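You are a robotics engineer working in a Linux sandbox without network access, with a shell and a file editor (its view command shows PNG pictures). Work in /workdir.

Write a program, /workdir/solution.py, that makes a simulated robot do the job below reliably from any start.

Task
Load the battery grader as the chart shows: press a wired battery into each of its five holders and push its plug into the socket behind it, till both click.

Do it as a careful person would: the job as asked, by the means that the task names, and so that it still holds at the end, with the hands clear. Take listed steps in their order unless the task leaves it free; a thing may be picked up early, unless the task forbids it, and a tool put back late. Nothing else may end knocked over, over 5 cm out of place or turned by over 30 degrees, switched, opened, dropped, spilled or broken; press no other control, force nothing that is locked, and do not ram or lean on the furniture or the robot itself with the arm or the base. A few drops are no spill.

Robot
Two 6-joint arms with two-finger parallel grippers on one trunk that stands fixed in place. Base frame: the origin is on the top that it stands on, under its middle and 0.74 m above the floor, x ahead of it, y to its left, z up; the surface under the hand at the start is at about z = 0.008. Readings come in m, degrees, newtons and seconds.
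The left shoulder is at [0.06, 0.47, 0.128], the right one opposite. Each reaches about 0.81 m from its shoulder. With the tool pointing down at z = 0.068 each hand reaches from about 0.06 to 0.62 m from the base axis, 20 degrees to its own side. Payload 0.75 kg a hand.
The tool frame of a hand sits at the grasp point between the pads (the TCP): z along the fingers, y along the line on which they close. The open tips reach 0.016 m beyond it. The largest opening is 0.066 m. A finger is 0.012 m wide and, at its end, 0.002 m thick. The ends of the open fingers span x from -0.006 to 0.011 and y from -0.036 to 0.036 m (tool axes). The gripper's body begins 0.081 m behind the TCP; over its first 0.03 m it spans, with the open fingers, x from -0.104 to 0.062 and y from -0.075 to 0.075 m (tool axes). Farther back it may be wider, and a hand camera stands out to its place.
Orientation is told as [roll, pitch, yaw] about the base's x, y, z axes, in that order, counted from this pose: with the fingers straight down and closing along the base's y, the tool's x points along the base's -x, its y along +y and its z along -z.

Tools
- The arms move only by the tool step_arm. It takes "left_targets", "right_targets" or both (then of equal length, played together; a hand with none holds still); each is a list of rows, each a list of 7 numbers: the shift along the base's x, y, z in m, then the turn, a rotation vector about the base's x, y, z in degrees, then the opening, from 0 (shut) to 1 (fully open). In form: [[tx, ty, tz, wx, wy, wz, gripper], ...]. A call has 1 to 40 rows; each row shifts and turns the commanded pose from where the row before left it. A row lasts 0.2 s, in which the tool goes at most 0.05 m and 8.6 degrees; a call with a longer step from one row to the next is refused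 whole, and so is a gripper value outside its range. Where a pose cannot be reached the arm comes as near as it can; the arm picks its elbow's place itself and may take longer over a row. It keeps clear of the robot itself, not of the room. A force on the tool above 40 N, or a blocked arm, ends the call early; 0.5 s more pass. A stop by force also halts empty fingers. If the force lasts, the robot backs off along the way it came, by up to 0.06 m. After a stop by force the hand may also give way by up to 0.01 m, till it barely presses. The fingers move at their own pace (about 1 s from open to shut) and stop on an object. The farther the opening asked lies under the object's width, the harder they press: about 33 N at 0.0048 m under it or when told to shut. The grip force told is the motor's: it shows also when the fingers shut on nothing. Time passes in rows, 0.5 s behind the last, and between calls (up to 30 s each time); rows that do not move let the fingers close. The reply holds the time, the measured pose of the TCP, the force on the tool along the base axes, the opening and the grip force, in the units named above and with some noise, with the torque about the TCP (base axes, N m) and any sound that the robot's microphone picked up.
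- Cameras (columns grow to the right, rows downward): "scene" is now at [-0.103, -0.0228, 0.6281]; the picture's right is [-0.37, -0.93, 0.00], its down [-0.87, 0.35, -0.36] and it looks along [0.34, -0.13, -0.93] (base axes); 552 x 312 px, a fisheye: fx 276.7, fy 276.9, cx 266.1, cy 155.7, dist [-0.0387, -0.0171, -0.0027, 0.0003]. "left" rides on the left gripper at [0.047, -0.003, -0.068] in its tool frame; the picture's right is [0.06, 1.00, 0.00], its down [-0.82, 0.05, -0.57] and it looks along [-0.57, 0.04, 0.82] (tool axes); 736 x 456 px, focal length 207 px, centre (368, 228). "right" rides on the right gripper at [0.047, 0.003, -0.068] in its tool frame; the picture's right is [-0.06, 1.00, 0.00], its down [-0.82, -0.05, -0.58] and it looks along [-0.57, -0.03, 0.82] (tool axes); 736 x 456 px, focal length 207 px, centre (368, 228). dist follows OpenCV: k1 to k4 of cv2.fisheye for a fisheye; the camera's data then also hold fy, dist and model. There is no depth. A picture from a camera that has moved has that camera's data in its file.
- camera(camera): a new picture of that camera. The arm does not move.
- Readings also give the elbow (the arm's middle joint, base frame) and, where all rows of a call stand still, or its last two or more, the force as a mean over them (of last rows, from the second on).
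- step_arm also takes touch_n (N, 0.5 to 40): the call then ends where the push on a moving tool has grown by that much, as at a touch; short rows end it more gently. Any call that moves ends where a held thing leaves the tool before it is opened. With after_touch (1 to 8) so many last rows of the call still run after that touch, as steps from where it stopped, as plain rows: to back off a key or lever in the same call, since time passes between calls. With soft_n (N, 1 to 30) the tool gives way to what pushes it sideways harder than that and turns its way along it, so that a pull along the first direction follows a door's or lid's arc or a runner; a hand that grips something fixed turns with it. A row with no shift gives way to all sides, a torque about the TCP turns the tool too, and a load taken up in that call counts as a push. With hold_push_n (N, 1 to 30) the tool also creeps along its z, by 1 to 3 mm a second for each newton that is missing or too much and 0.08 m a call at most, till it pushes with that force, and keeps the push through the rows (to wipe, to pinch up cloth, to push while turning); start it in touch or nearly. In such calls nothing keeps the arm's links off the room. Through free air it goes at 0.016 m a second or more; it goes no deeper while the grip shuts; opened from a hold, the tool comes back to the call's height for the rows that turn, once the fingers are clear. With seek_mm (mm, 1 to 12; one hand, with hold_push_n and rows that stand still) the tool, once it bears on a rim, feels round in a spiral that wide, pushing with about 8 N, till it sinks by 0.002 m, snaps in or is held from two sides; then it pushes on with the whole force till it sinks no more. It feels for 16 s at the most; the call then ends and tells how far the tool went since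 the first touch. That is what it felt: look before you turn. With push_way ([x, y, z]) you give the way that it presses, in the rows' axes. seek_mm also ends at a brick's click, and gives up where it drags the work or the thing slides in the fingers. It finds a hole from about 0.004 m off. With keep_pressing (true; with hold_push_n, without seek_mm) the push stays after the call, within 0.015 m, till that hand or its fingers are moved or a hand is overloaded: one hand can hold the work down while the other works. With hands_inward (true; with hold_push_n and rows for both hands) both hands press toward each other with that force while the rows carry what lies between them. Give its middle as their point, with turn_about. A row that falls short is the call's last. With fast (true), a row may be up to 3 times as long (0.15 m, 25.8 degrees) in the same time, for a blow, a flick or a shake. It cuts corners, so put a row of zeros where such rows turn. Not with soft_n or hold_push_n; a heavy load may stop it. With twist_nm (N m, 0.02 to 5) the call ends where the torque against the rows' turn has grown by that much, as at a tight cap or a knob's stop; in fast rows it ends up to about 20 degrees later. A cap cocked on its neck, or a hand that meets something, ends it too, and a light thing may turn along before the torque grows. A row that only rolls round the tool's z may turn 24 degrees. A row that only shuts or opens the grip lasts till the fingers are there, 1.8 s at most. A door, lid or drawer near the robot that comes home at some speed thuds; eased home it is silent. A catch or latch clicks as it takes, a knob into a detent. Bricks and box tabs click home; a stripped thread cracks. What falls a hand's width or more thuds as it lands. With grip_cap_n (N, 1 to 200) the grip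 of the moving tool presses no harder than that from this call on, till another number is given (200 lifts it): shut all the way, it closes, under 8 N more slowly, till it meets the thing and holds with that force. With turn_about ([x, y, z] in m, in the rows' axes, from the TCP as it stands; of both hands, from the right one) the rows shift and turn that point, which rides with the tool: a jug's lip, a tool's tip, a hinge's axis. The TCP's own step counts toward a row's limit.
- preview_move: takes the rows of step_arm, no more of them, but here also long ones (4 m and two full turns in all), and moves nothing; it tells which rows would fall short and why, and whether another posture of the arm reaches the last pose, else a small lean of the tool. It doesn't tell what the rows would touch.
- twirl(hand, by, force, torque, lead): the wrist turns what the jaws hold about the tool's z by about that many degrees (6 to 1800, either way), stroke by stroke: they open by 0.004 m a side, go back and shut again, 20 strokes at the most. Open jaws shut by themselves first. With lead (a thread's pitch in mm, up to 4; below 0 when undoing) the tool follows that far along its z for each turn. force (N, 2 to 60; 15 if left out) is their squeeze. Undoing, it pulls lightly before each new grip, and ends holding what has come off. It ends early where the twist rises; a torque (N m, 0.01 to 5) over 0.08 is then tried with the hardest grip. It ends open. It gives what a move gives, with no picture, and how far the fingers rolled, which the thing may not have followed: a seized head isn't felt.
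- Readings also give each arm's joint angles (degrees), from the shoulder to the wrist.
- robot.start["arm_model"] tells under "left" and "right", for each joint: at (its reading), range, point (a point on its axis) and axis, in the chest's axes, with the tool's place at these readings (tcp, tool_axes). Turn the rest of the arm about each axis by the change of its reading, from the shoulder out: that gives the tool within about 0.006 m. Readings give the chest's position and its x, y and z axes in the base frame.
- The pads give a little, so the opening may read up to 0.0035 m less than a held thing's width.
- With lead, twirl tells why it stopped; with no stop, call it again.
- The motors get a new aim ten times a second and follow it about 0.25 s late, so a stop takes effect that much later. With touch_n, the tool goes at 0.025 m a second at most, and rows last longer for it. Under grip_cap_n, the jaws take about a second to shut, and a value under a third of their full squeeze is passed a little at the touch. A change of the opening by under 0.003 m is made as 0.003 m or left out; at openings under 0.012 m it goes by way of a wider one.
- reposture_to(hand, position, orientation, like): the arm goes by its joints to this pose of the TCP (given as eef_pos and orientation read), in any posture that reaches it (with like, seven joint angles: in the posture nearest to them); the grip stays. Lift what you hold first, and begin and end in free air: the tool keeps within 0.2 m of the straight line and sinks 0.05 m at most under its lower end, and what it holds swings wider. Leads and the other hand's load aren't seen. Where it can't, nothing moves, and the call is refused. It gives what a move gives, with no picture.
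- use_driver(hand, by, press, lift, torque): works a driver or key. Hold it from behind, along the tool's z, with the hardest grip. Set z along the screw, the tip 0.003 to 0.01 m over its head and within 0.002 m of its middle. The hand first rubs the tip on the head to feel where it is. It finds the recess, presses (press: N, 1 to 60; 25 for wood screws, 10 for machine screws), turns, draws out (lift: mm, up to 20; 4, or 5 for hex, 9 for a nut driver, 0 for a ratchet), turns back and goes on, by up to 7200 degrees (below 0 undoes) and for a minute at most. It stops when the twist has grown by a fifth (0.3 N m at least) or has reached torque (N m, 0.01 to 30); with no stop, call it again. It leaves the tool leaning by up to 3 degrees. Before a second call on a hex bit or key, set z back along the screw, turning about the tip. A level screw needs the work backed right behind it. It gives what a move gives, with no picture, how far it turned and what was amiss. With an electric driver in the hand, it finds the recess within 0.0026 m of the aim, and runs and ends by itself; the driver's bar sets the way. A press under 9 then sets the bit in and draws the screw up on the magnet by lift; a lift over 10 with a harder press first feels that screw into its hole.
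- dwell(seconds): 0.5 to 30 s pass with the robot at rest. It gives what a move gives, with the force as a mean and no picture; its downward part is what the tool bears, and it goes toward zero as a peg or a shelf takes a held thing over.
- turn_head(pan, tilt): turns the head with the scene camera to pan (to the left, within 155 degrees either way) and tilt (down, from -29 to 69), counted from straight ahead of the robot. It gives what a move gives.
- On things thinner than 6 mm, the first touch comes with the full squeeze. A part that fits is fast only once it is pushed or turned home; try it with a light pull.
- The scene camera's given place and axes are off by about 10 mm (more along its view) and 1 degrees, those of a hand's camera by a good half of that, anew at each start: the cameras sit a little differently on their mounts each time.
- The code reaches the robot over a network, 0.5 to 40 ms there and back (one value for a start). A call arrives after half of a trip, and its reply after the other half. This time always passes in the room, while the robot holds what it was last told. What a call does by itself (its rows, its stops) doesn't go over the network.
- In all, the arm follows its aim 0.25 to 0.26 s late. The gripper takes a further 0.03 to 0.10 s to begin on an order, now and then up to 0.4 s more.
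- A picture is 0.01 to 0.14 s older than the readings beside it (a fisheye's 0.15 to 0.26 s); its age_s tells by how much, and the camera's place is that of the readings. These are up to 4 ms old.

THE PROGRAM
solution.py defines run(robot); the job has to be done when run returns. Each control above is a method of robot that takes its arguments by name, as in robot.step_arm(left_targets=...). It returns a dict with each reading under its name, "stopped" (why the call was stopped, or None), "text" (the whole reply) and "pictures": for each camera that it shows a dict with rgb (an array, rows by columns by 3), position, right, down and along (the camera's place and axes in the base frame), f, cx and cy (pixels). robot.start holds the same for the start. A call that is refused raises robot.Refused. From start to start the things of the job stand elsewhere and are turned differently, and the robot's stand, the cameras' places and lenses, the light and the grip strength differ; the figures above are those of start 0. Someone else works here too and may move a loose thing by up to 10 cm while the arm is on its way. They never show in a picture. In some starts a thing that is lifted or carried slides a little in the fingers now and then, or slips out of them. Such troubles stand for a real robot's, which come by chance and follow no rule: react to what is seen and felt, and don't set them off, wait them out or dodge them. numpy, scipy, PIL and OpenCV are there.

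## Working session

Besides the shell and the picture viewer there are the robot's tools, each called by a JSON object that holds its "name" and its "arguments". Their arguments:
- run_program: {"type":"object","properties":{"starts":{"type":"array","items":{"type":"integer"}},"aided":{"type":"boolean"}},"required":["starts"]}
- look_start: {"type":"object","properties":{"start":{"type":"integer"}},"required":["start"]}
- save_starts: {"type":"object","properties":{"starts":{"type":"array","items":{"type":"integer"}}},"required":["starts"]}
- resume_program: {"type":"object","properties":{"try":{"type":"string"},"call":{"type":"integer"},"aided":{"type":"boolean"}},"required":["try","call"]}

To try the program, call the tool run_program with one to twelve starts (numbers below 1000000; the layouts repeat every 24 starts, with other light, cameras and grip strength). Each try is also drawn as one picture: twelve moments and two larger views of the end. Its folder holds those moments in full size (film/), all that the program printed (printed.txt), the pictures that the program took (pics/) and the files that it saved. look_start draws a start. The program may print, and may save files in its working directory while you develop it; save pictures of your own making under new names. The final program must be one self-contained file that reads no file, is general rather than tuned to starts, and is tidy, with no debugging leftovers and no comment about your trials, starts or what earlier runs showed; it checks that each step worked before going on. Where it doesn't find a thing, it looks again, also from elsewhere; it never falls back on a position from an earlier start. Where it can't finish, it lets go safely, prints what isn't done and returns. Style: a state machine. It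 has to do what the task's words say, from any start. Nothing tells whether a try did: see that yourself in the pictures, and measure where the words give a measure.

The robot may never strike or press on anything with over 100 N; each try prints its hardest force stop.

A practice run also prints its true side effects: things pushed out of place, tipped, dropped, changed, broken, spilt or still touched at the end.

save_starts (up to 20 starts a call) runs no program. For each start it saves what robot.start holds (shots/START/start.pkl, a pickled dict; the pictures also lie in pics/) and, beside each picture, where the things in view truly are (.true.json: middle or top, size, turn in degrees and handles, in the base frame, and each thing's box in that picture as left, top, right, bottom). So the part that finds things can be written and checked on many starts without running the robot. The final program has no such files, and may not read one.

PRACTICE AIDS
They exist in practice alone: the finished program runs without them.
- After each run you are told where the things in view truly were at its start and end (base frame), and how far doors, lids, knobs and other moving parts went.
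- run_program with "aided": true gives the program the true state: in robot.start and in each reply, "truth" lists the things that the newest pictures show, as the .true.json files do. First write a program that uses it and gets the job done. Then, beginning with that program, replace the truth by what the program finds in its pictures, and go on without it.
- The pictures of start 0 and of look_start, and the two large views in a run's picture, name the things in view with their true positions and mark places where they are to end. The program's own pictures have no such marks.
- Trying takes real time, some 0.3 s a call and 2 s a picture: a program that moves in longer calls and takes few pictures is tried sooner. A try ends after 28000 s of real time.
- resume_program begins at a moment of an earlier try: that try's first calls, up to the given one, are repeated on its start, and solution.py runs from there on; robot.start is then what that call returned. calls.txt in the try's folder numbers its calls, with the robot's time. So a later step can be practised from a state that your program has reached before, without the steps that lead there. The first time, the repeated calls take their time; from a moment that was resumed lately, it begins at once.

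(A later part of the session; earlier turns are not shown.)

View /workdir/runs/078_start108/film.png

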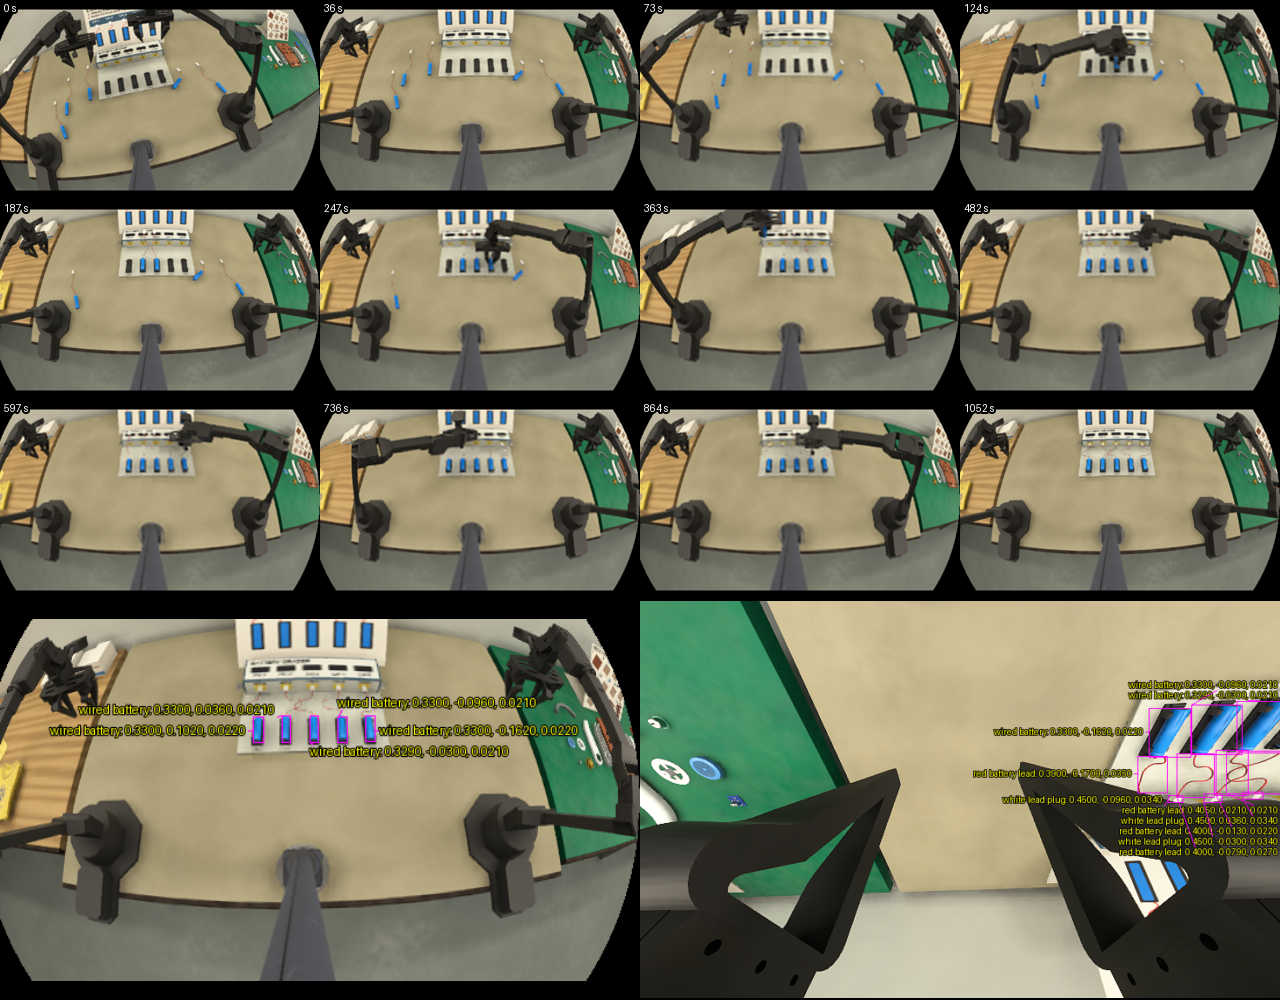

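```bash
cd /workdir && cat src/a_head.py src/b_vision.py
```

```text
"""Load the battery grader: a battery into each holder, its plug into the socket behind.

Lengths are in metres and angles in radians unless a name says otherwise. "World" is the
grader's frame: its origin lies on the bench under the middle holder, x points to the sockets.
"""
import re
from collections import Counter
from contextlib import suppress
from enum import Enum
from itertools import product

import cv2
import numpy as np
from scipy import ndimage
from scipy.spatial.transform import Rotation

DEG = np.pi / 180
MM = 0.001
AHEAD, DOWN = np.array([1.0, 0, 0]), np.array([0, 0, -1.0])
GRID = np.indices((5, 5, 5)).reshape(3, -1).T - 2.0

# The grader.
CHANNEL_Y = 0.066 * np.arange(2, -3, -1)
GRADER_X, GRADER_HALF_Y = (-0.057, 0.205), 0.179
PLATE_Z = 0.008
HOLDER_HALF = (0.0378, 0.0138)
HOLDER_Z = 0.011
PANEL_X = 0.1247
SOCKET_Z = 0.0335
TOP_Z = 0.059
MARK_HALF = (0.01365, 0.0101)
HOLE_HALF = (0.0048, 0.0029)

# A wired battery. The x axes of battery and plug point away from the battery's free end.
CELL_HALF = 0.0325
CELL_R = 0.009
LEAD_LENGTH = 0.144
PLUG_BODY = np.array([(0, -6, -4), (17, 6, 4)]) * MM
PLUG_NOSE = np.array([(17, -4.3, -2.4), (24, 4.3, 2.4)]) * MM
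NOSE_TIP = PLUG_NOSE[1] * (1, 0, 0)
ROOT_CORNER = np.array([0, 2.5, 0.5]) * MM

# The gripper, in the tool frame: the middle of the fingers' end edges, their largest opening,
# sections through a finger (z, least and greatest x, thickness), and corners of the body.
TIP = np.array([0.0035, 0.0, 0.016])
FULL_OPENING = 0.066
FINGER_SECTIONS = np.array([(16, -1.4, 8.5, 2), (-50, -27, 27, 29), (-81, -20, 20, 28)]) * MM
BODY_CORNERS = np.array([(30, 80, -78), (-30, 80, -78), (30, 80, -110), (62, 15, -58), (-104, 25, -85), (-104, 25, -130)]) * MM


# ---------------------------------------------------------------------------- geometry

def rot(vector):
    """Rotation matrix of a rotation vector."""
    return cv2.Rodrigues(np.asarray(vector, float))[0]


def rotvec(matrix):
    return Rotation.from_matrix(matrix[:3, :3]).as_rotvec()


def pose(turn=None, place=(0, 0, 0)):
    out = np.eye(4)
    if turn is not None:
        out[:3, :3] = turn
    out[:3, 3] = place
    return out


def inv(frame):
    return pose(frame[:3, :3].T, -frame[:3, :3].T @ frame[:3, 3])


def apply(frame, points):
    return np.asarray(points, float) @ frame[:3, :3].T + frame[:3, 3]


def shifted(frame, x=0.0, y=0.0, z=0.0):
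    return pose(frame[:3, :3], frame[:3, 3] + (x, y, z))


def nudged(frame, step):
    """The frame turned about its origin by step[:3] and shifted by step[3:], in outer axes."""
    return pose(rot(step[:3]) @ frame[:3, :3], frame[:3, 3] + step[3:])


def between(start, end):
    """The step that nudges start into end."""
    return np.r_[rotvec(end[:3, :3] @ start[:3, :3].T), end[:3, 3] - start[:3, 3]]


def flat_pose(place, yaw):
    return pose(rot((0, 0, yaw)), place)


def pointing(place, way):
    """The pose at place whose x axis runs along way, and whose y axis is level."""
    side = unit(np.cross((0, 0, 1), way))
    return pose(np.stack([unit(way), side, np.cross(unit(way), side)], axis=1), place)


def pitched(frame, angle):
    """The frame with its x axis raised by that angle."""
    return frame @ pose(rot((0, -angle, 0)))


def rolled(frame, angle):
    return frame @ pose(rot((angle, 0, 0)))


def reversed_pose(frame):
    return frame @ flat_pose((0, 0, 0), np.pi)


def twist(plug):
    """How far a plug is rolled from lying flat, either side up."""
    return wrap(2 * np.arctan2(plug[2, 1], plug[2, 2])) / 2


def heading(frame):
    return np.arctan2(frame[1, 0], frame[0, 0])


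def wrap(angle):
    return (angle + np.pi) % (2 * np.pi) - np.pi


def unit(vectors):
    return vectors / np.maximum(np.linalg.norm(vectors, axis=-1, keepdims=True), 1e-12)


def tip_pose(place, yaw=0.0, tilt=0.0, roll=0.0):
    """Tool pose with the fingertips at place, facing along yaw, the fingers tilted forward."""
    turn = rot((0, 0, yaw)) @ rot((roll, 0, 0)) @ rot((0, -tilt, 0)) @ np.diag([-1.0, 1.0, -1.0])
    return pose(turn, np.asarray(place, float) - turn @ TIP)


def tool_angles(tool):
    """Yaw, tilt and roll of a tool pose, as tip_pose takes them."""
    yaw, roll, pitch = Rotation.from_matrix(tool[:3, :3] * (-1, 1, -1)).as_euler("ZXY")
    return np.array([yaw, -pitch, roll])


def drawn_back(tool, gap):
    return tool @ pose(None, (0, 0, -gap))


def distance(a, b):
    """How far apart two poses are, seen from above."""
    return np.linalg.norm(a[:2, 3] - b[:2, 3])


def gaps_between(points, others):
    """How far each of the points is from the nearest of the others."""
    return np.linalg.norm(points[:, None] - others, axis=2).min(axis=1)


def seat_pose(channel):
    """The pose of a battery that is home."""
    return flat_pose((0, CHANNEL_Y[channel], HOLDER_Z + CELL_R), 0)


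def socket_pose(channel):
    """The pose of a plug that is home."""
    return flat_pose((PANEL_X - PLUG_BODY[1, 0], CHANNEL_Y[channel], SOCKET_Z), 0)


def ground(points, margin=0.0):
    """The height of the bench or of the loaded grader under world points, its parts grown by a margin."""
    x, y = points[..., 0], np.abs(points[..., 1])
    grader = (x > GRADER_X[0] - margin) & (x < GRADER_X[1] + margin) & (y < GRADER_HALF_Y + margin)
    holder = (np.abs(x) < HOLDER_HALF[0] + margin) & (np.abs(y[..., None] - CHANNEL_Y).min(axis=-1) < HOLDER_HALF[1] + margin)
    return grader * np.select([x > PANEL_X - margin, holder], [TOP_Z, HOLDER_Z + 2 * CELL_R], PLATE_Z)


def sinking(points):
    """How deep the lowest of some points of a thing lies in the bench or the grader."""
    return np.maximum(np.max(ground(points, -5 * MM) - points[..., 2], axis=-1), 0)


def is_clear(tool, opening, plugged=()):
    """Whether the gripper keeps off the bench, the grader and the plugs of these channels."""
    rings = np.array([[(x, opening / 2 + y, z) for x in (low, high) for y in (0, thick)] for z, low, high, thick in FINGER_SECTIONS])
    parts = np.vstack(rings[:2]), np.vstack(rings[1:]), BODY_CORNERS
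    half = np.vstack([np.linspace(*part[np.array(np.triu_indices(len(part), 1))], 16).reshape(-1, 3) for part in parts])
    points = apply(tool, np.vstack([half, half * (1, -1, 1)]))
    on_plug = any(np.all(np.abs(apply(inv(socket_pose(channel)), points) - (0.007, 0, -0.01)) < (0.012, 0.008, 0.016), axis=1).any()
                  for channel in plugged)
    return not on_plug and bool(np.all(points[:, 2] > ground(points, 2.5 * MM) - 0.6 * MM))

# ---------------------------------------------------------------------------- pictures

class View:
    """A picture with its lens, and the colour layers that the edge fits use."""

    def __init__(self, picture):
        self.rgb = np.asarray(picture["rgb"])
        self.focal = np.array([picture["f"], picture.get("fy", picture["f"])])
        self.centre = np.array([picture["cx"], picture["cy"]]) - 0.5
        self.fisheye = picture.get("dist") if picture.get("model") == "fisheye" else None
        axes = np.stack([picture[name] for name in ("right", "down", "along")], axis=1)
        self.told = pose(Rotation.from_matrix(axes).as_matrix(), picture["position"])
        self.camera = None
        self.cover = np.zeros(self.rgb.shape[:2], bool)
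        self.smooth = cv2.GaussianBlur(self.rgb.astype(np.float32), (0, 0), 0.7)

    def pixels(self, points):
        """Where points of the camera's frame show in the picture."""
        flat = points[..., :2] / np.maximum(points[..., 2:], 1e-4)
        if self.fisheye is not None:
            radius = np.maximum(np.linalg.norm(flat, axis=-1, keepdims=True), 1e-9)
            angle = np.arctan(radius)
            bend = 1 + sum(k * angle ** (2 * i + 2) for i, k in enumerate(self.fisheye))
            flat = flat * angle * bend / radius
        return flat * self.focal + self.centre

    def colours(self, pixels):
        """The colours at a grid of pixel positions; black outside of the picture."""
        grid = np.clip(pixels, -9, 9999).astype(np.float32)
        return cv2.remap(self.smooth, grid[..., 0], grid[..., 1], cv2.INTER_LINEAR)

    def contains(self, pixels, margin=3):
        size = np.array(self.rgb.shape[1::-1])
        return np.all((pixels > margin) & (pixels < size - 1 - margin), axis=-1)

    def shows(self, points):
        """Which world points lie in the picture and not behind the fingers."""
        pixels = self.pixels(apply(inv(self.camera), points))
        inside = self.contains(pixels)
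        columns, rows = np.moveaxis((pixels * inside[..., None]).astype(int), -1, 0)
        return inside & ~self.cover[rows, columns]

    def plan(self, middle, half, height, step):
        """The level plane at that height as seen from above, and the place of each pixel."""
        xs, ys = (m + np.arange(-h, h + step / 2, step) for m, h in zip(middle, half))
        places = np.stack(np.meshgrid(xs, ys, indexing="ij"), axis=-1)
        points = np.dstack([places, np.full(places.shape[:2], height)])
        return self.colours(self.pixels(apply(inv(self.camera), points))), places


def grey(rgb):
    return rgb.mean(axis=-1)


def blueness(rgb):
    return (rgb[..., 2] - rgb[..., 0]) / (grey(rgb) + 20)


def yellowness(rgb):
    return ((rgb[..., 0] + rgb[..., 1]) / 2 - rgb[..., 2]) / (grey(rgb) + 20)


def redness(rgb):
    return (rgb[..., 0] - rgb[..., 1]) / (grey(rgb) + 20)


# Kinds of edges: colour weights that rise outward, and a test of the colours inside and outside.
DARK, YELLOW, BLUE, WHITE, SHADED_YELLOW = range(5)
EDGE_WEIGHTS = np.array([[1 / 3, 1 / 3, 1 / 3], [-0.5, -0.5, 1], [1, 0, -1], [-0.2, -0.3, -0.5], [-0.5, -0.5, 1]])
EDGE_TESTS = (
    lambda inside, outside: (grey(inside) < 0.7 * grey(outside)) & (blueness(inside) < 0.35),
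    lambda inside, outside: (yellowness(inside) > 0.4) & (grey(outside) > 0.7 * grey(inside)),
    lambda inside, outside: (blueness(inside) > 0.4) & (blueness(outside) < 0.6 * blueness(inside)),
    lambda inside, outside: grey(inside) > grey(outside) + 4,
    lambda inside, outside: (yellowness(inside) > np.maximum(yellowness(outside), 0.12) + 0.15) & (grey(outside) > 0.6 * grey(inside)),
)


def sampled(segments):
    """Edge points with direction, outward side and kind, from (from, to, outward, kind, count)."""
    rows = [np.r_[np.add(a, t * np.subtract(b, a)), np.subtract(b, a), outward, kind]
            for a, b, outward, kind, count in segments for t in (np.arange(count) + 0.5) / count]
    return np.array(rows)


def find_edges(view, edges, seen, reach):
    """Look across each edge point for its edge: which were found, where, and the normals."""
    points = apply(seen, edges[:, :3])
    here = view.pixels(points)
    along, outward = (view.pixels(points + 1e-4 * unit(edges[:, i:i + 3]) @ seen[:3, :3].T) - here
                      for i in (3, 6))
    along = unit(along)
    normal = along[:, ::-1] * (1, -1)
    normal *= np.where(np.sum(normal * outward, axis=1) < 0, -1, 1)[:, None]
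    kind = edges[:, 9].astype(int)
    offsets = np.arange(-reach - 2.5, reach + 2.6, 0.5)
    line = here[:, None] + normal[:, None] * offsets[:, None]
    strips = [view.colours(line + side * along[:, None]) for side in (-1, 0, 1)]
    colours = sum(strips) / 3
    level = np.einsum("nkc,nc->nk", colours, EDGE_WEIGHTS[kind])
    rise = level[:, 2:] - level[:, :-2]
    before, peak, after = rise[:, 3:-5], rise[:, 4:-4], rise[:, 5:-3]
    crosswise = np.einsum("nkc,nc->nk", strips[2] - strips[0], EDGE_WEIGHTS[kind])[:, 5:-5] / 2
    good = (peak >= before) & (peak > after) & (peak > 2.5) & (np.abs(crosswise) < 0.6 * peak + 1)
    for index, test in enumerate(EDGE_TESTS):
        rows = kind == index
        good[rows] &= test(colours[rows, 1:-9], colours[rows, 9:-1])
    best = np.argmax(good * peak / (1 + (offsets[5:-5] / reach) ** 2), axis=1)
    pick = np.arange(len(best)), best
    bend = np.minimum(before[pick] - 2 * peak[pick] + after[pick], -1e-6)
    offset = offsets[5:-5][best] + np.clip(0.25 * (before[pick] - after[pick]) / bend, -0.5, 0.5)
    found = good[pick] & (points[:, 2] > 0.015) & view.contains(here, reach / 2 + 3)
    return found, here + normal * offset[:, None], normal


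class Fit:
    """A model laid onto its edges in a picture.

    The model's frame is given in a reference frame, in which the camera stands at `camera`.
    `spread` holds the doubt of the guess, as standard deviations of a nudge in the model's axes.
    """

    def __init__(self, view, outline, camera, guess, spread, reaches, pivot=(0, 0, 0)):
        start = inv(camera) @ guess
        prior = np.diag(1 / np.square(spread))
        step = np.zeros(6)
        for reach in reaches:
            seen = start @ self._motion(step, pivot)
            edges = outline(inv(seen)[:3, 3])
            found, target, normal = find_edges(view, edges, seen, reach)
            points, target, normal = edges[found, :3], target[found], normal[found]
            scale = max(reach / 5, 0.4)
            for _ in range(4):
                seen = start @ self._motion(step, pivot)
                local = apply(seen, points)
                miss = np.sum((view.pixels(local) - target) * normal, axis=1)
                lateral = normal * view.focal / local[:, 2:]
                depth = -np.sum(lateral * local[:, :2], axis=1) / local[:, 2]
                slope = np.c_[lateral, depth] @ seen[:3, :3]
                jacobian = np.c_[np.cross(points - pivot, slope), slope]
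                weight = 1 / (1 + (miss / scale) ** 2) / (1.5 * scale) ** 2
                self.information = jacobian.T @ (jacobian * weight[:, None]) + prior
                step -= np.linalg.solve(self.information, jacobian.T @ (weight * miss) + prior @ step)
        self.step = step
        self.pose = guess @ self._motion(step, pivot)
        self.matched = edges[found][np.abs(miss) < 0.8]
        self.count = len(self.matched)

    @staticmethod
    def _motion(step, pivot):
        turn = rot(step[:3])
        return pose(turn, pivot + step[3:] - turn @ pivot)


def grader_outline(eye):
    """The outlines of the holders' bases, of the sockets' yellow marks and of their holes."""
    half_x, half_y = HOLDER_HALF
    segments = []
    for y in CHANNEL_Y:
        for side in (1, -1):
            edge = y + side * half_y
            z = PLATE_Z if side * (eye[1] - edge) > 0 else HOLDER_Z
            segments.append(((-0.018, edge, z), (0.018, edge, z), (0, side, 0), DARK, 7))
            end = side * half_x
            if side * (eye[0] - end) > 0:
                segments.append(((end, y - 0.011, PLATE_Z), (end, y + 0.011, PLATE_Z), (side, 0, 0), DARK, 6))
            for (wide, high), kind, count in ((MARK_HALF, YELLOW, 5), (HOLE_HALF, DARK, 2)):
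                for sense in (np.array([0, 1, 0]), np.array([0, 0, 1])):
                    middle = np.array([PANEL_X, y, SOCKET_Z]) + side * sense * (0, wide, high)
                    run = 0.75 * (1 - sense) * (0, wide, high)
                    segments.append((middle - run, middle + run, side * sense, kind, count))
    return sampled(segments)


def finger_lines(width):
    """For each finger at that opening, in the tool frame: its inner, end and outer edge."""
    lines = np.array([[(-1.4, -0.2, 16.2), (-13.0, 3.0, -14.3)], [(-1.4, -0.2, 16.2), (8.5, -0.2, 16.0)],
                      [(8.5, 1.4, 16.0), (12.9, 9.9, -4.2)]]) * MM + (0, width / 2, 0)
    return lines, lines * (1, -1, 1)


def finger_outline(width):
    segments = []
    for side, lines in zip((1, -1), finger_lines(width)):
        for (a, b), outward, count in zip(lines, ((0, -side, 0), (0, -side, 0), (1, side, 0)), (12, 6, 10)):
            segments.append((a + 0.12 * (b - a), b - 0.12 * (b - a), outward, DARK, count))
    edges = sampled(segments)
    return lambda eye: edges


def finger_cover(view, mount, width):
    """The part of a hand's picture that its own fingers hide."""
    cover = np.zeros(view.rgb.shape[:2], np.uint8)
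    for lines in finger_lines(width):
        inner, _, outer = view.pixels(apply(inv(mount), lines))
        far = [line[0] + 2000 * unit(line[1] - line[0]) for line in (inner, outer)]
        cv2.fillConvexPoly(cover, np.round([far[0], inner[0], outer[0], far[1]]).astype(np.int32), 1)
    return cv2.dilate(cover, np.ones((5, 5), np.uint8)) > 0


def cell_outline(eye):
    """The outline of a battery as seen from eye."""
    toward = np.arctan2(eye[2], eye[1])
    spread = np.arccos(min(CELL_R / np.hypot(eye[1], eye[2]), 0.99))
    axis = np.array([1.0, 0, 0])
    segments = []
    for side in (1, -1):
        angle = toward + side * spread
        out = np.array([0, np.cos(angle), np.sin(angle)])
        segments.append((CELL_R * out - 0.029 * axis, CELL_R * out + 0.029 * axis, out, BLUE, 20))
        facing = side * eye[0] > CELL_HALF
        for angle in toward + np.pi * facing + np.linspace(-1, 1, 9):
            out = np.array([0, np.cos(angle), np.sin(angle)])
            rim = (CELL_R - 0.0003) * out + side * (CELL_HALF - 0.0003) * axis
            run = 1e-4 * np.cross(axis, out)
            segments.append((rim - run, rim + run, out if facing else side * axis, BLUE, 1))
    return sampled(segments)


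def blobs(mask, places):
    """Middle, direction, length and width of each patch of a plan's mask."""
    labels, count = ndimage.label(mask)
    found = []
    for index, box in enumerate(ndimage.find_objects(labels)):
        points = places[box][labels[box] == index + 1]
        if len(points) > 12:
            values, vectors = np.linalg.eigh(np.cov(points.T))
            width, length = np.sqrt(12 * np.maximum(values, 0))
            found.append((points.mean(axis=0), np.arctan2(vectors[1, 1], vectors[0, 1]), length, width))
    return found


def find_cells(view, middle, half, step, height=CELL_R):
    """Level poses of the batteries that show around a place, each either way round."""
    rgb, places = view.plan(middle, half, height, step)
    blue = np.clip((blueness(rgb) - 0.3) / 0.3, 0, 1)
    count = int(0.045 / step)
    offsets = (np.indices((2 * count + 1,) * 2).transpose(1, 2, 0) - count) * step
    yaws = np.arange(-90, 90, 6) * DEG
    kernels = []
    for yaw in yaws:
        along, across = np.abs(offsets @ rot((0, 0, yaw))[:2, :2]).transpose(2, 0, 1)
        inside = (along < 0.03) & (across < 0.007)
        around = (along < 0.043) & (across < 0.018) & ((along > 0.036) | (across > 0.012))
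        kernels.append(inside / inside.sum() - 0.7 * around / around.sum())
    cells = []
    while len(cells) < 8:
        scores = np.array([cv2.filter2D(blue, -1, kernel) for kernel in kernels])
        turn, *peak = np.unravel_index(np.argmax(scores), scores.shape)
        if scores.max() < 0.5:
            break
        cells.append(flat_pose((*places[tuple(peak)], height), yaws[turn]))
        along, across = np.abs((places - cells[-1][:2, 3]) @ cells[-1][:2, :2]).transpose(2, 0, 1)
        blue[(along < 0.036) & (across < 0.01)] = 0
    return cells


def find_holder_row(view, middle, half):
    """Middle, yaw and apparent scale of the row of five holders in view.camera's frame, or None."""
    rgb, places = view.plan(middle, half, HOLDER_Z, 1.5 * MM)
    level = grey(rgb)
    dark = (level > 0) & (level < 0.55 * ndimage.maximum_filter(ndimage.uniform_filter(level, 5), 25))
    spots = np.array([b[0] for b in blobs(dark & (blueness(rgb) < 0.35), places)
                      if 0.06 < b[2] < 0.105 and 0.02 < b[3] < 0.048]).reshape(-1, 2)
    best = None
    for first in spots:
        for last in spots:
            span = first - last
            scale = np.linalg.norm(span) / np.ptp(CHANNEL_Y)
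            if not 0.85 < scale < 1.18 or span[1] < 2 * abs(span[0]):
                continue
            row = last + np.linspace(0, 1, 5)[:, None] * span
            miss = np.linalg.norm(row[:, None] - spots, axis=2).min(axis=1).max()
            beside = view.colours(view.pixels(apply(inv(view.camera), np.c_[
                row - (0.05 * scale, 0), np.full(5, PLATE_Z)])[None]))
            if miss < 0.008 and np.median(grey(beside)) > 50 and (best is None or row[2, 0] < best[0][0]):
                best = row[2], np.arctan2(-span[0], span[1]), scale
    return best


def righted(camera, row):
    """The camera's world pose that puts a row of holders, seen from `camera`, where it belongs."""
    middle, yaw, scale = row
    world = inv(flat_pose((*middle, HOLDER_Z), yaw)) @ camera
    return pose(world[:3, :3], world[:3, 3] / scale + (0, 0, HOLDER_Z))
```

```bash
cd /workdir && cp -r src bak/src_078 && cat src/b_wlead.py src/b_xplug.py
```

```text
LEAD_STEPS = 36
LEAD_STEP = LEAD_LENGTH / LEAD_STEPS
BENDS = np.array([(0.0, 0.0)] + [(angle * np.cos(turn), angle * np.sin(turn))
                                 for ring, angle in enumerate(np.array([7, 15, 27, 43, 62]) * DEG)
                                 for turn in (np.arange(8) + ring / 2) * np.pi / 4])


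def lead_odds(view):
    """For each pixel, the log odds that a red lead runs there, high up and low down; zero where it may be hidden."""
    level = np.clip(100 * redness(view.smooth) + 100, 0, 255)
    neutral = min(np.median(level[grey(view.smooth) >= grey(view.smooth).mean()]), 100)
    ridge = np.maximum(level - np.maximum(cv2.medianBlur(level.astype(np.uint8), 21), neutral), 0) / 100
    odds = np.log(0.3 + 3 * ridge / (ridge + 0.3))
    blue = ndimage.maximum_filter(blueness(view.smooth), 3) > 0.4
    return np.dstack([np.where(hidden, 0, odds) for hidden in (view.cover, view.cover | blue & (odds < 0))]).astype(np.float32)


def read_at(view, odds, points):
    """The log odds of a lead at a grid of world points; zero outside of the picture."""
    grid = np.clip(view.pixels(apply(inv(view.camera), points)), -9, 9999).astype(np.float32)
    high, low = cv2.remap(odds, grid[..., 0], grid[..., 1], cv2.INTER_LINEAR).transpose(2, 0, 1)
    return np.where(points[..., 2] > HOLDER_Z + 2 * CELL_R, high, low)


def root_odds(views, cell):
    """The mean log odds that a lead leaves a battery's +x end."""
    stubs = apply(cell, MM * GRID[GRID[:, 0] == 0][:, None] + np.outer(CELL_HALF + MM * np.arange(1.5, 6), AHEAD))
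    odds = [read_at(view, lead_odds(view), stubs) for view in views]
    return np.max(np.mean(np.sum(odds, axis=0) / np.maximum(np.count_nonzero(odds, axis=0), 1), axis=1))


def trace_lead(views, cell, thorough=False, others=()):
    """Follow the lead from a battery's +x end through several pictures, by a beam search, past the traces of others.

    Gives the best trace of each likely length, the best of all first: its points, and the mean
    log odds of a step in one picture. A thorough search is wider, and also goes on under what covers the lead.
    """
    layers = [lead_odds(view) for view in views]
    for (view, layer), other in product(zip(views, layers), others):
        pixels = np.clip(view.pixels(apply(inv(view.camera), other)), -9999, 9999)
        cv2.polylines(layer, [pixels.round().astype(np.int32)], False, (0, 0), 5)
    places = apply(cell, (CELL_HALF, 0, 0) + 1.5 * MM * GRID[GRID[:, 0] == 0])
    ways = np.tile(cell[:3, 0], (len(places), 1))
    scores, trails, covered = np.zeros(len(places)), places[:, None], np.zeros(len(places), bool)
    beam = 2500 if thorough else 500
    traces = []
    for step in range(1, LEAD_STEPS + 6):
        bends = BENDS * (1.4 if step < 5 else 1)
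        across = unit(np.cross(ways, (0.01, 0.02, 1)))
        aside = bends[:, :1] * across[:, None] + bends[:, 1:] * np.cross(ways, across)[:, None]
        angle = np.linalg.norm(bends, axis=1)
        turned = np.cos(angle)[:, None] * ways[:, None] + np.sinc(angle / np.pi)[:, None] * aside
        ends = places[:, None] + LEAD_STEP * turned
        odds = [sum(read_at(view, layer, ends - back * turned) for back in (0, LEAD_STEP / 2)) / 2
                for view, layer in zip(views, layers)]
        seen = np.count_nonzero(odds, axis=0)
        gain = np.sum(odds, axis=0) / np.maximum(seen, 2) - 0.25 * (seen == 0) + 0.5 * np.minimum(np.min(odds, axis=0), 0)
        missed = gain < -0.4
        gain[missed & covered[:, None] & thorough] = -0.4
        local = apply(inv(cell), ends)
        inside = (np.abs(local[..., 0]) < CELL_HALF) & (np.linalg.norm(local[..., 1:], axis=2) < CELL_R - 1.5 * MM)
        sunk = ends[..., 2] < ground(ends, -5 * MM) - 3 * MM
        total = (scores[:, None] + gain - inside - 2 * sunk - np.log1p((np.linalg.norm(BENDS, axis=1) / (25 * DEG)) ** 2)).ravel()
        order = np.argsort(-total)[:30 * beam]
        ends, turned = ends.reshape(-1, 3), turned.reshape(-1, 3)
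        bins = (np.round(np.c_[ends[order] / size, turned[order] * 2]).astype(np.int64) @ 1000 ** np.arange(6) for size in (1.2 * MM, 5 * MM))
        keep = order[np.union1d(*(np.sort(np.unique(labels, return_index=True)[1])[:beam] for labels in bins))]
        places, ways, scores, covered = ends[keep], turned[keep], total[keep], missed.ravel()[keep]
        trails = np.concatenate([trails[keep // len(BENDS)], places[:, None]], axis=1)
        if step >= LEAD_STEPS - 2:
            traces.append((trails[0], scores[0] / (step + 1)))
    return sorted(traces, key=lambda trace: -trace[1] * len(trace[0]))


def trace_own_lead(views, cell, rivals, thorough):
    """The traces of a battery's lead.

    A stretch that a rival battery's trace shares goes to the one that needs it more; in doubt, the two do not cross.
    """
    def worth(one, two):
        apart = one[0][[0, -1], 1] - two[0][[0, -1], 1]
        return one[1] + two[1] + 0.1 * (apart.prod() > 0)

    traces, taken = trace_lead(views, cell, thorough), []
    for rival in rivals:
        own, other = traces[0], trace_lead(views, rival)[0]
        if np.count_nonzero(gaps_between(own[0], other[0]) < 5 * MM) > 4:
            without = trace_lead(views, cell, True, taken + [other[0]])
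            if worth(without[0], other) > worth(own, trace_lead(views, rival, True, [own[0]])[0]):
                traces, taken = without, taken + [other[0]]
    return traces


def lone_pieces(views, lead, others=()):
    """The pieces of a lead that have no other strand close beside or over them, from its far end back: (length up to it, pose)."""
    layers = [lead_odds(view) for view in views]
    beside = MM * np.array([[(x, side * y, z) for x in (-4, 0, 4)] for side in (1, -1) for y in (6, 7.5, 9, 10.5) for z in (-5, -2.5, 0)])
    pieces = []
    for index in range(len(lead) - 5, 8, -2):
        piece = pointing(lead[index], lead[index + 2] - lead[index - 2])
        own, nearby = (np.mean([read_at(view, layer, points) for view, layer in zip(views, layers)], axis=(0, 2)).max()
                       for points in (lead[None, index - 1:index + 2], apply(piece, beside)))
        strands = np.vstack([lead[:index - 5], *(other[other[:, 2] > lead[index, 2] - 0.012] for other in others)])
        crossed = gaps_between(lead[None, index, :2], strands[:, :2])[0] < 0.011
        if nearby < 0 < own and abs(piece[2, 0]) < 0.7 and not crossed:
            pieces.append((index * LEAD_LENGTH / max(len(lead) - 1, LEAD_STEPS), piece))
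    return pieces


def plug_samples():
    """Points on the plug's edges (place, direction, both faces' normals) and on its faces."""
    edges, faces, axes = [], [], np.eye(3)
    for box in (PLUG_BODY, PLUG_NOSE):
        middle, half = box.mean(axis=0), (box[1] - box[0]) / 2
        for a, b, c in ((0, 1, 2), (1, 2, 0), (2, 0, 1)):
            run, first, second = axes[[a, b, c]] * half
            count = round(half[a] / (1.3 * MM))
            for u, v in ((1, 1), (1, -1), (-1, 1), (-1, -1)):
                corner = middle + u * first + v * second
                if box is PLUG_BODY or corner[0] > box[0, 0] + MM:
                    edges += [np.r_[corner + t * run, axes[a], u * axes[b], v * axes[c]]
                              for t in 0.7 * np.linspace(-1, 1, count)]
                inward = (0.5 * (u * first + v * second) + (box is PLUG_NOSE and a > 0) * axes[0] * 1.2 * MM)
                faces += [middle + side * run + inward for side in (1, -1)]
    return np.array(edges, np.float32), np.array(faces, np.float32)


PLUG_EDGES, PLUG_FACES = plug_samples()
PLUG_CORNERS = np.array([corner for box in (PLUG_BODY, PLUG_NOSE) for corner in product(*box.T)])
PLUG_TAIL = np.float32([(-1, 0, 0), (-2.5, 0, 0), (-4, 0, 0)]) * MM


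def unhidden(points, eyes, front=np.inf):
    """For each eye, which of the points in the plug's frame the plug does not hide, nor a socket beyond `front`."""
    rays = 1 / (eyes[:, None] - points + 1e-9)
    free = points[:, 0] < front
    for low, high in np.float32([PLUG_BODY, PLUG_NOSE]):
        near, far = (low + 1e-5 - points) * rays, (high - 1e-5 - points) * rays
        free = free & (np.maximum(np.minimum(near, far).max(axis=2), 0) > np.maximum(near, far).min(axis=2))
    return free


class PlugSight:
    """Tells how well poses of a plug agree with one picture."""

    def __init__(self, view, blur):
        self.view = view
        white = np.percentile(grey(view.smooth), 90)
        level = cv2.GaussianBlur(view.rgb[..., 1:].mean(axis=2), (0, 0), blur) / white
        self.slopes = np.dstack(np.gradient(level)[::-1]).astype(np.float32) * blur
        colour = np.maximum(np.abs(redness(view.smooth)), np.abs(blueness(view.smooth) + 0.07))
        pale = np.clip((grey(view.smooth) / white - 0.2) / 0.15, 0, 1) * np.clip((0.25 - colour) / 0.1, 0, 1)
        lead = lead_odds(view)[..., 1]
        plain = ~view.cover & (ndimage.maximum_filter(lead, 5) <= 0)
        self.layers = np.dstack([pale, lead, ~view.cover, plain]).astype(np.float32)

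    def scores(self, turns, places, front=np.inf):
        camera = self.view.camera
        eyes = np.einsum("nij,ni->nj", turns, camera[:3, 3] - places).astype(np.float32)
        turns, places = camera[:3, :3].T @ turns, (places - camera[:3, 3]) @ camera[:3, :3]

        def project(points):
            return np.clip(self.view.pixels(points @ turns.transpose(0, 2, 1) + places[:, None]), -9, 9999).astype(np.float32)

        def read(layers, grid):
            return cv2.remap(layers, grid[..., 0], grid[..., 1], cv2.INTER_LINEAR)

        points = PLUG_EDGES[:, :3]
        grid = project(points)
        run = project(points + MM * PLUG_EDGES[:, 3:6]) - grid
        size = np.linalg.norm(run, axis=2) + 1e-6
        slope = read(self.slopes, grid)
        across = np.abs(slope[..., 0] * run[..., 1] - slope[..., 1] * run[..., 0]) / size
        along = np.abs(np.sum(slope * run, axis=2)) / size
        rays = unit(eyes[:, None] - points)
        facing = np.minimum(*(np.sum(rays * PLUG_EDGES[:, i:i + 3], axis=2) for i in (6, 9)))
        weight = unhidden(points, eyes, front) * read(self.layers, grid)[..., 3] * np.where(facing > 0, np.minimum(facing / 0.3, 1), 1)
        total = np.sum(weight * size * (np.log((across + 0.008) / (along + 0.008)) + 0.3 * np.log1p(across / 0.008) - 0.4), axis=1)
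        total *= np.maximum(places[:, 2], 0.05) / (self.view.focal[0] * MM)
        grid = project(PLUG_FACES)
        pale, _, open_, _ = read(self.layers, grid).transpose(2, 0, 1)
        rough = np.log1p(np.linalg.norm(read(self.slopes, grid), axis=2) / 0.03)
        total -= np.sum(unhidden(PLUG_FACES, eyes, front) * open_ * (3 * (1 - pale) + rough), axis=1)
        return total + 2 * np.sum(unhidden(PLUG_TAIL, eyes) * read(self.layers, project(PLUG_TAIL))[..., 1], axis=1)


def fit_plug(sights, guess, spread, count=900):
    """The plug's pose that suits the pictures best, by a cross-entropy search, and its score.

    `sights` holds the pictures at each blur. `spread` is the doubt of the guess: turns about the
    plug's middle and shifts, in its own axes. A steep pose counts less, as it is mostly the mirror image of a flatter one.
    """
    random = np.random.default_rng(0)
    middle = PLUG_BODY.mean(axis=0)
    steps = random.normal(size=(3 * count, 6))
    for blur, pictures in sights.items():
        for _ in range(3):
            turns = Rotation.from_rotvec(steps[:, :3] * spread[:3]).as_matrix()
            places = apply(guess, middle + steps[:, 3:] * spread[3:] - turns @ middle)
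            turns = guess[:3, :3] @ turns
            steepness = np.maximum(np.abs(turns[:, 2, 0]) - 0.55, 0) / 0.07
            scores = sum(sight.scores(turns, places) - steepness ** 2 for sight in pictures)
            depths = sinking(PLUG_CORNERS @ turns.transpose(0, 2, 1) + places[:, None])
            best = np.argsort(np.sum(steps ** 2, axis=1) + len(pictures) * (depths / MM) ** 2 - scores)[:40]
            elite = steps[best]
            scatter = random.multivariate_normal(np.zeros(6), np.cov(elite.T) / 3 + (0.04 * blur) ** 2 * np.eye(6), count)
            steps = np.vstack([elite, elite[np.arange(count) % 40] + scatter])
    return pose(turns[best[0]], places[best[0]]), scores[best[0]]


def sights_of(views, blurs):
    return {blur: [PlugSight(view, blur) for view in views] for blur in blurs}


def plug_gap(views, home):
    """How far a plug stands out of its socket, and its score."""
    gaps = np.arange(-3, 10, 0.5) * MM
    places = apply(home, np.array(list(product(-gaps, (-0.6 * MM, 0, 0.6 * MM), (0,)))))
    turns = np.tile(home[:3, :3], (len(places), 1, 1))
    scores = sum(PlugSight(view, 1).scores(turns, places, PLUG_NOSE[0, 0] + MM / 10).reshape(-1, 3).max(axis=1) for view in views)
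    return gaps[np.argmax(scores)], scores.max()


def held_plug_outline(eye):
    """The edges of a plug between the fingers, seen from behind: its front before a socket's mark or hole, its rear, the lead's root."""
    (long, wide, high), front = PLUG_BODY[1], PLUG_NOSE[1]
    if not unhidden(front[None] * (1, 0, 1), eye[None]).all():
        front = np.array([long, front[1], high])
    tip = front * (1, -0.75, 1), front * (1, 0.75, 1), DOWN
    segments = [(*tip, SHADED_YELLOW, 14), (*tip, DARK, 8), (ROOT_CORNER * (1, -0.64, 1), ROOT_CORNER * (1, 0.64, 1), -DOWN, DARK, 6)]
    for side in (1, -1):
        segments += [((long, side * 0.83 * wide, high), (long, side * 0.89 * wide, high), DOWN, SHADED_YELLOW, 2),
                     ((0, side * wide, -0.4 * high), (0, side * wide, 0.8 * high), (0, side, 0), WHITE, 5),
                     ((0, -0.75 * wide, high), (0, 0.75 * wide, high), side * DOWN, DARK, 5),
                     (ROOT_CORNER * (1, side, -0.4), ROOT_CORNER * (1, side, -2), (0, side, 0), DARK, 3)]
    return sampled(segments)


def fit_held_plug(view, mount, guess):
    """The fit of a plug between the fingers that finds the most edges and strays least from a guess in the tool frame."""
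    def score(fit):
        return fit.count - np.linalg.norm(between(guess, fit.pose).reshape(2, 3), axis=1) @ (0.15 / DEG, 0.5 / MM)

    spread = [1 * DEG, 4 * DEG, 1 * DEG, 1 * MM, 0.5 * MM, 1.5 * MM]
    shifts = (0, 0), (2, 1.5), (-2, -1.5), (4, 3), (-4, -3), (-7, -3), (0, -3), (-1, -6), (-4, -6), (-1, -9)
    starts = [pitched(guess, pitch * DEG) @ pose(None, (x * MM, 0, z * MM)) for x, z in shifts for pitch in range(-24, 24, 8)]
    return max((Fit(view, held_plug_outline, mount, start, spread, (5, 3, 2), PLUG_BODY.mean(axis=0)) for start in starts), key=score)


def locate_plug(views, traces):
    """The pose and score of the plug at the far end of a lead, and the trace that leads to it."""
    lead = traces[0][0]
    around = apply(pointing(lead[-1], lead[-1] - lead[-6]), MM * GRID[::6] * (7, 5, 5) + (0.008, 0, 0))
    views = sorted(views, key=lambda view: np.linalg.norm(view.camera[:3, 3] - lead[-1]) - view.shows(around).mean())[:3]
    coarse, fine = sights_of(views, (1.6,)), sights_of(views, (1.3, 0.8))
    spread = np.r_[25 * DEG, 16 * DEG, 16 * DEG, 3 * MM, 2 * MM, 2 * MM]
    leads = [lead[:-2], lead[:-4]] + [trace[0] for trace in traces[:5]]
    ends = [pointing(lead[-1], np.clip(unit(lead[-1] - lead[-4]), (-1, -1, -0.2), (1, 1, 0.4))) for lead in leads]
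    fits = [(*fit_plug(coarse, rolled(end, roll * DEG), spread, 250), lead) for lead, end in zip(leads, ends) for roll in (0, 60, -60)]
    fits = [(*fit_plug(fine, plug, spread / 2, 500), lead) for plug, _, lead in sorted(fits, key=lambda fit: -fit[1])[:3]]
    return max(fits, key=lambda fit: fit[1])


def belongs(views, plug, lead):
    """Whether a traced lead has the right length for this plug, and is the one that is found from the plug backward."""
    length = np.linalg.norm(np.diff(np.vstack([lead[:-3:3], plug[:3, 3]]), axis=0), axis=1).sum()
    back = trace_lead(views, reversed_pose(plug) @ pose(None, -CELL_HALF * AHEAD))[0][0]
    return abs(length - LEAD_LENGTH) < 0.013 and gaps_between(back[:30], lead).mean() < 0.02
```

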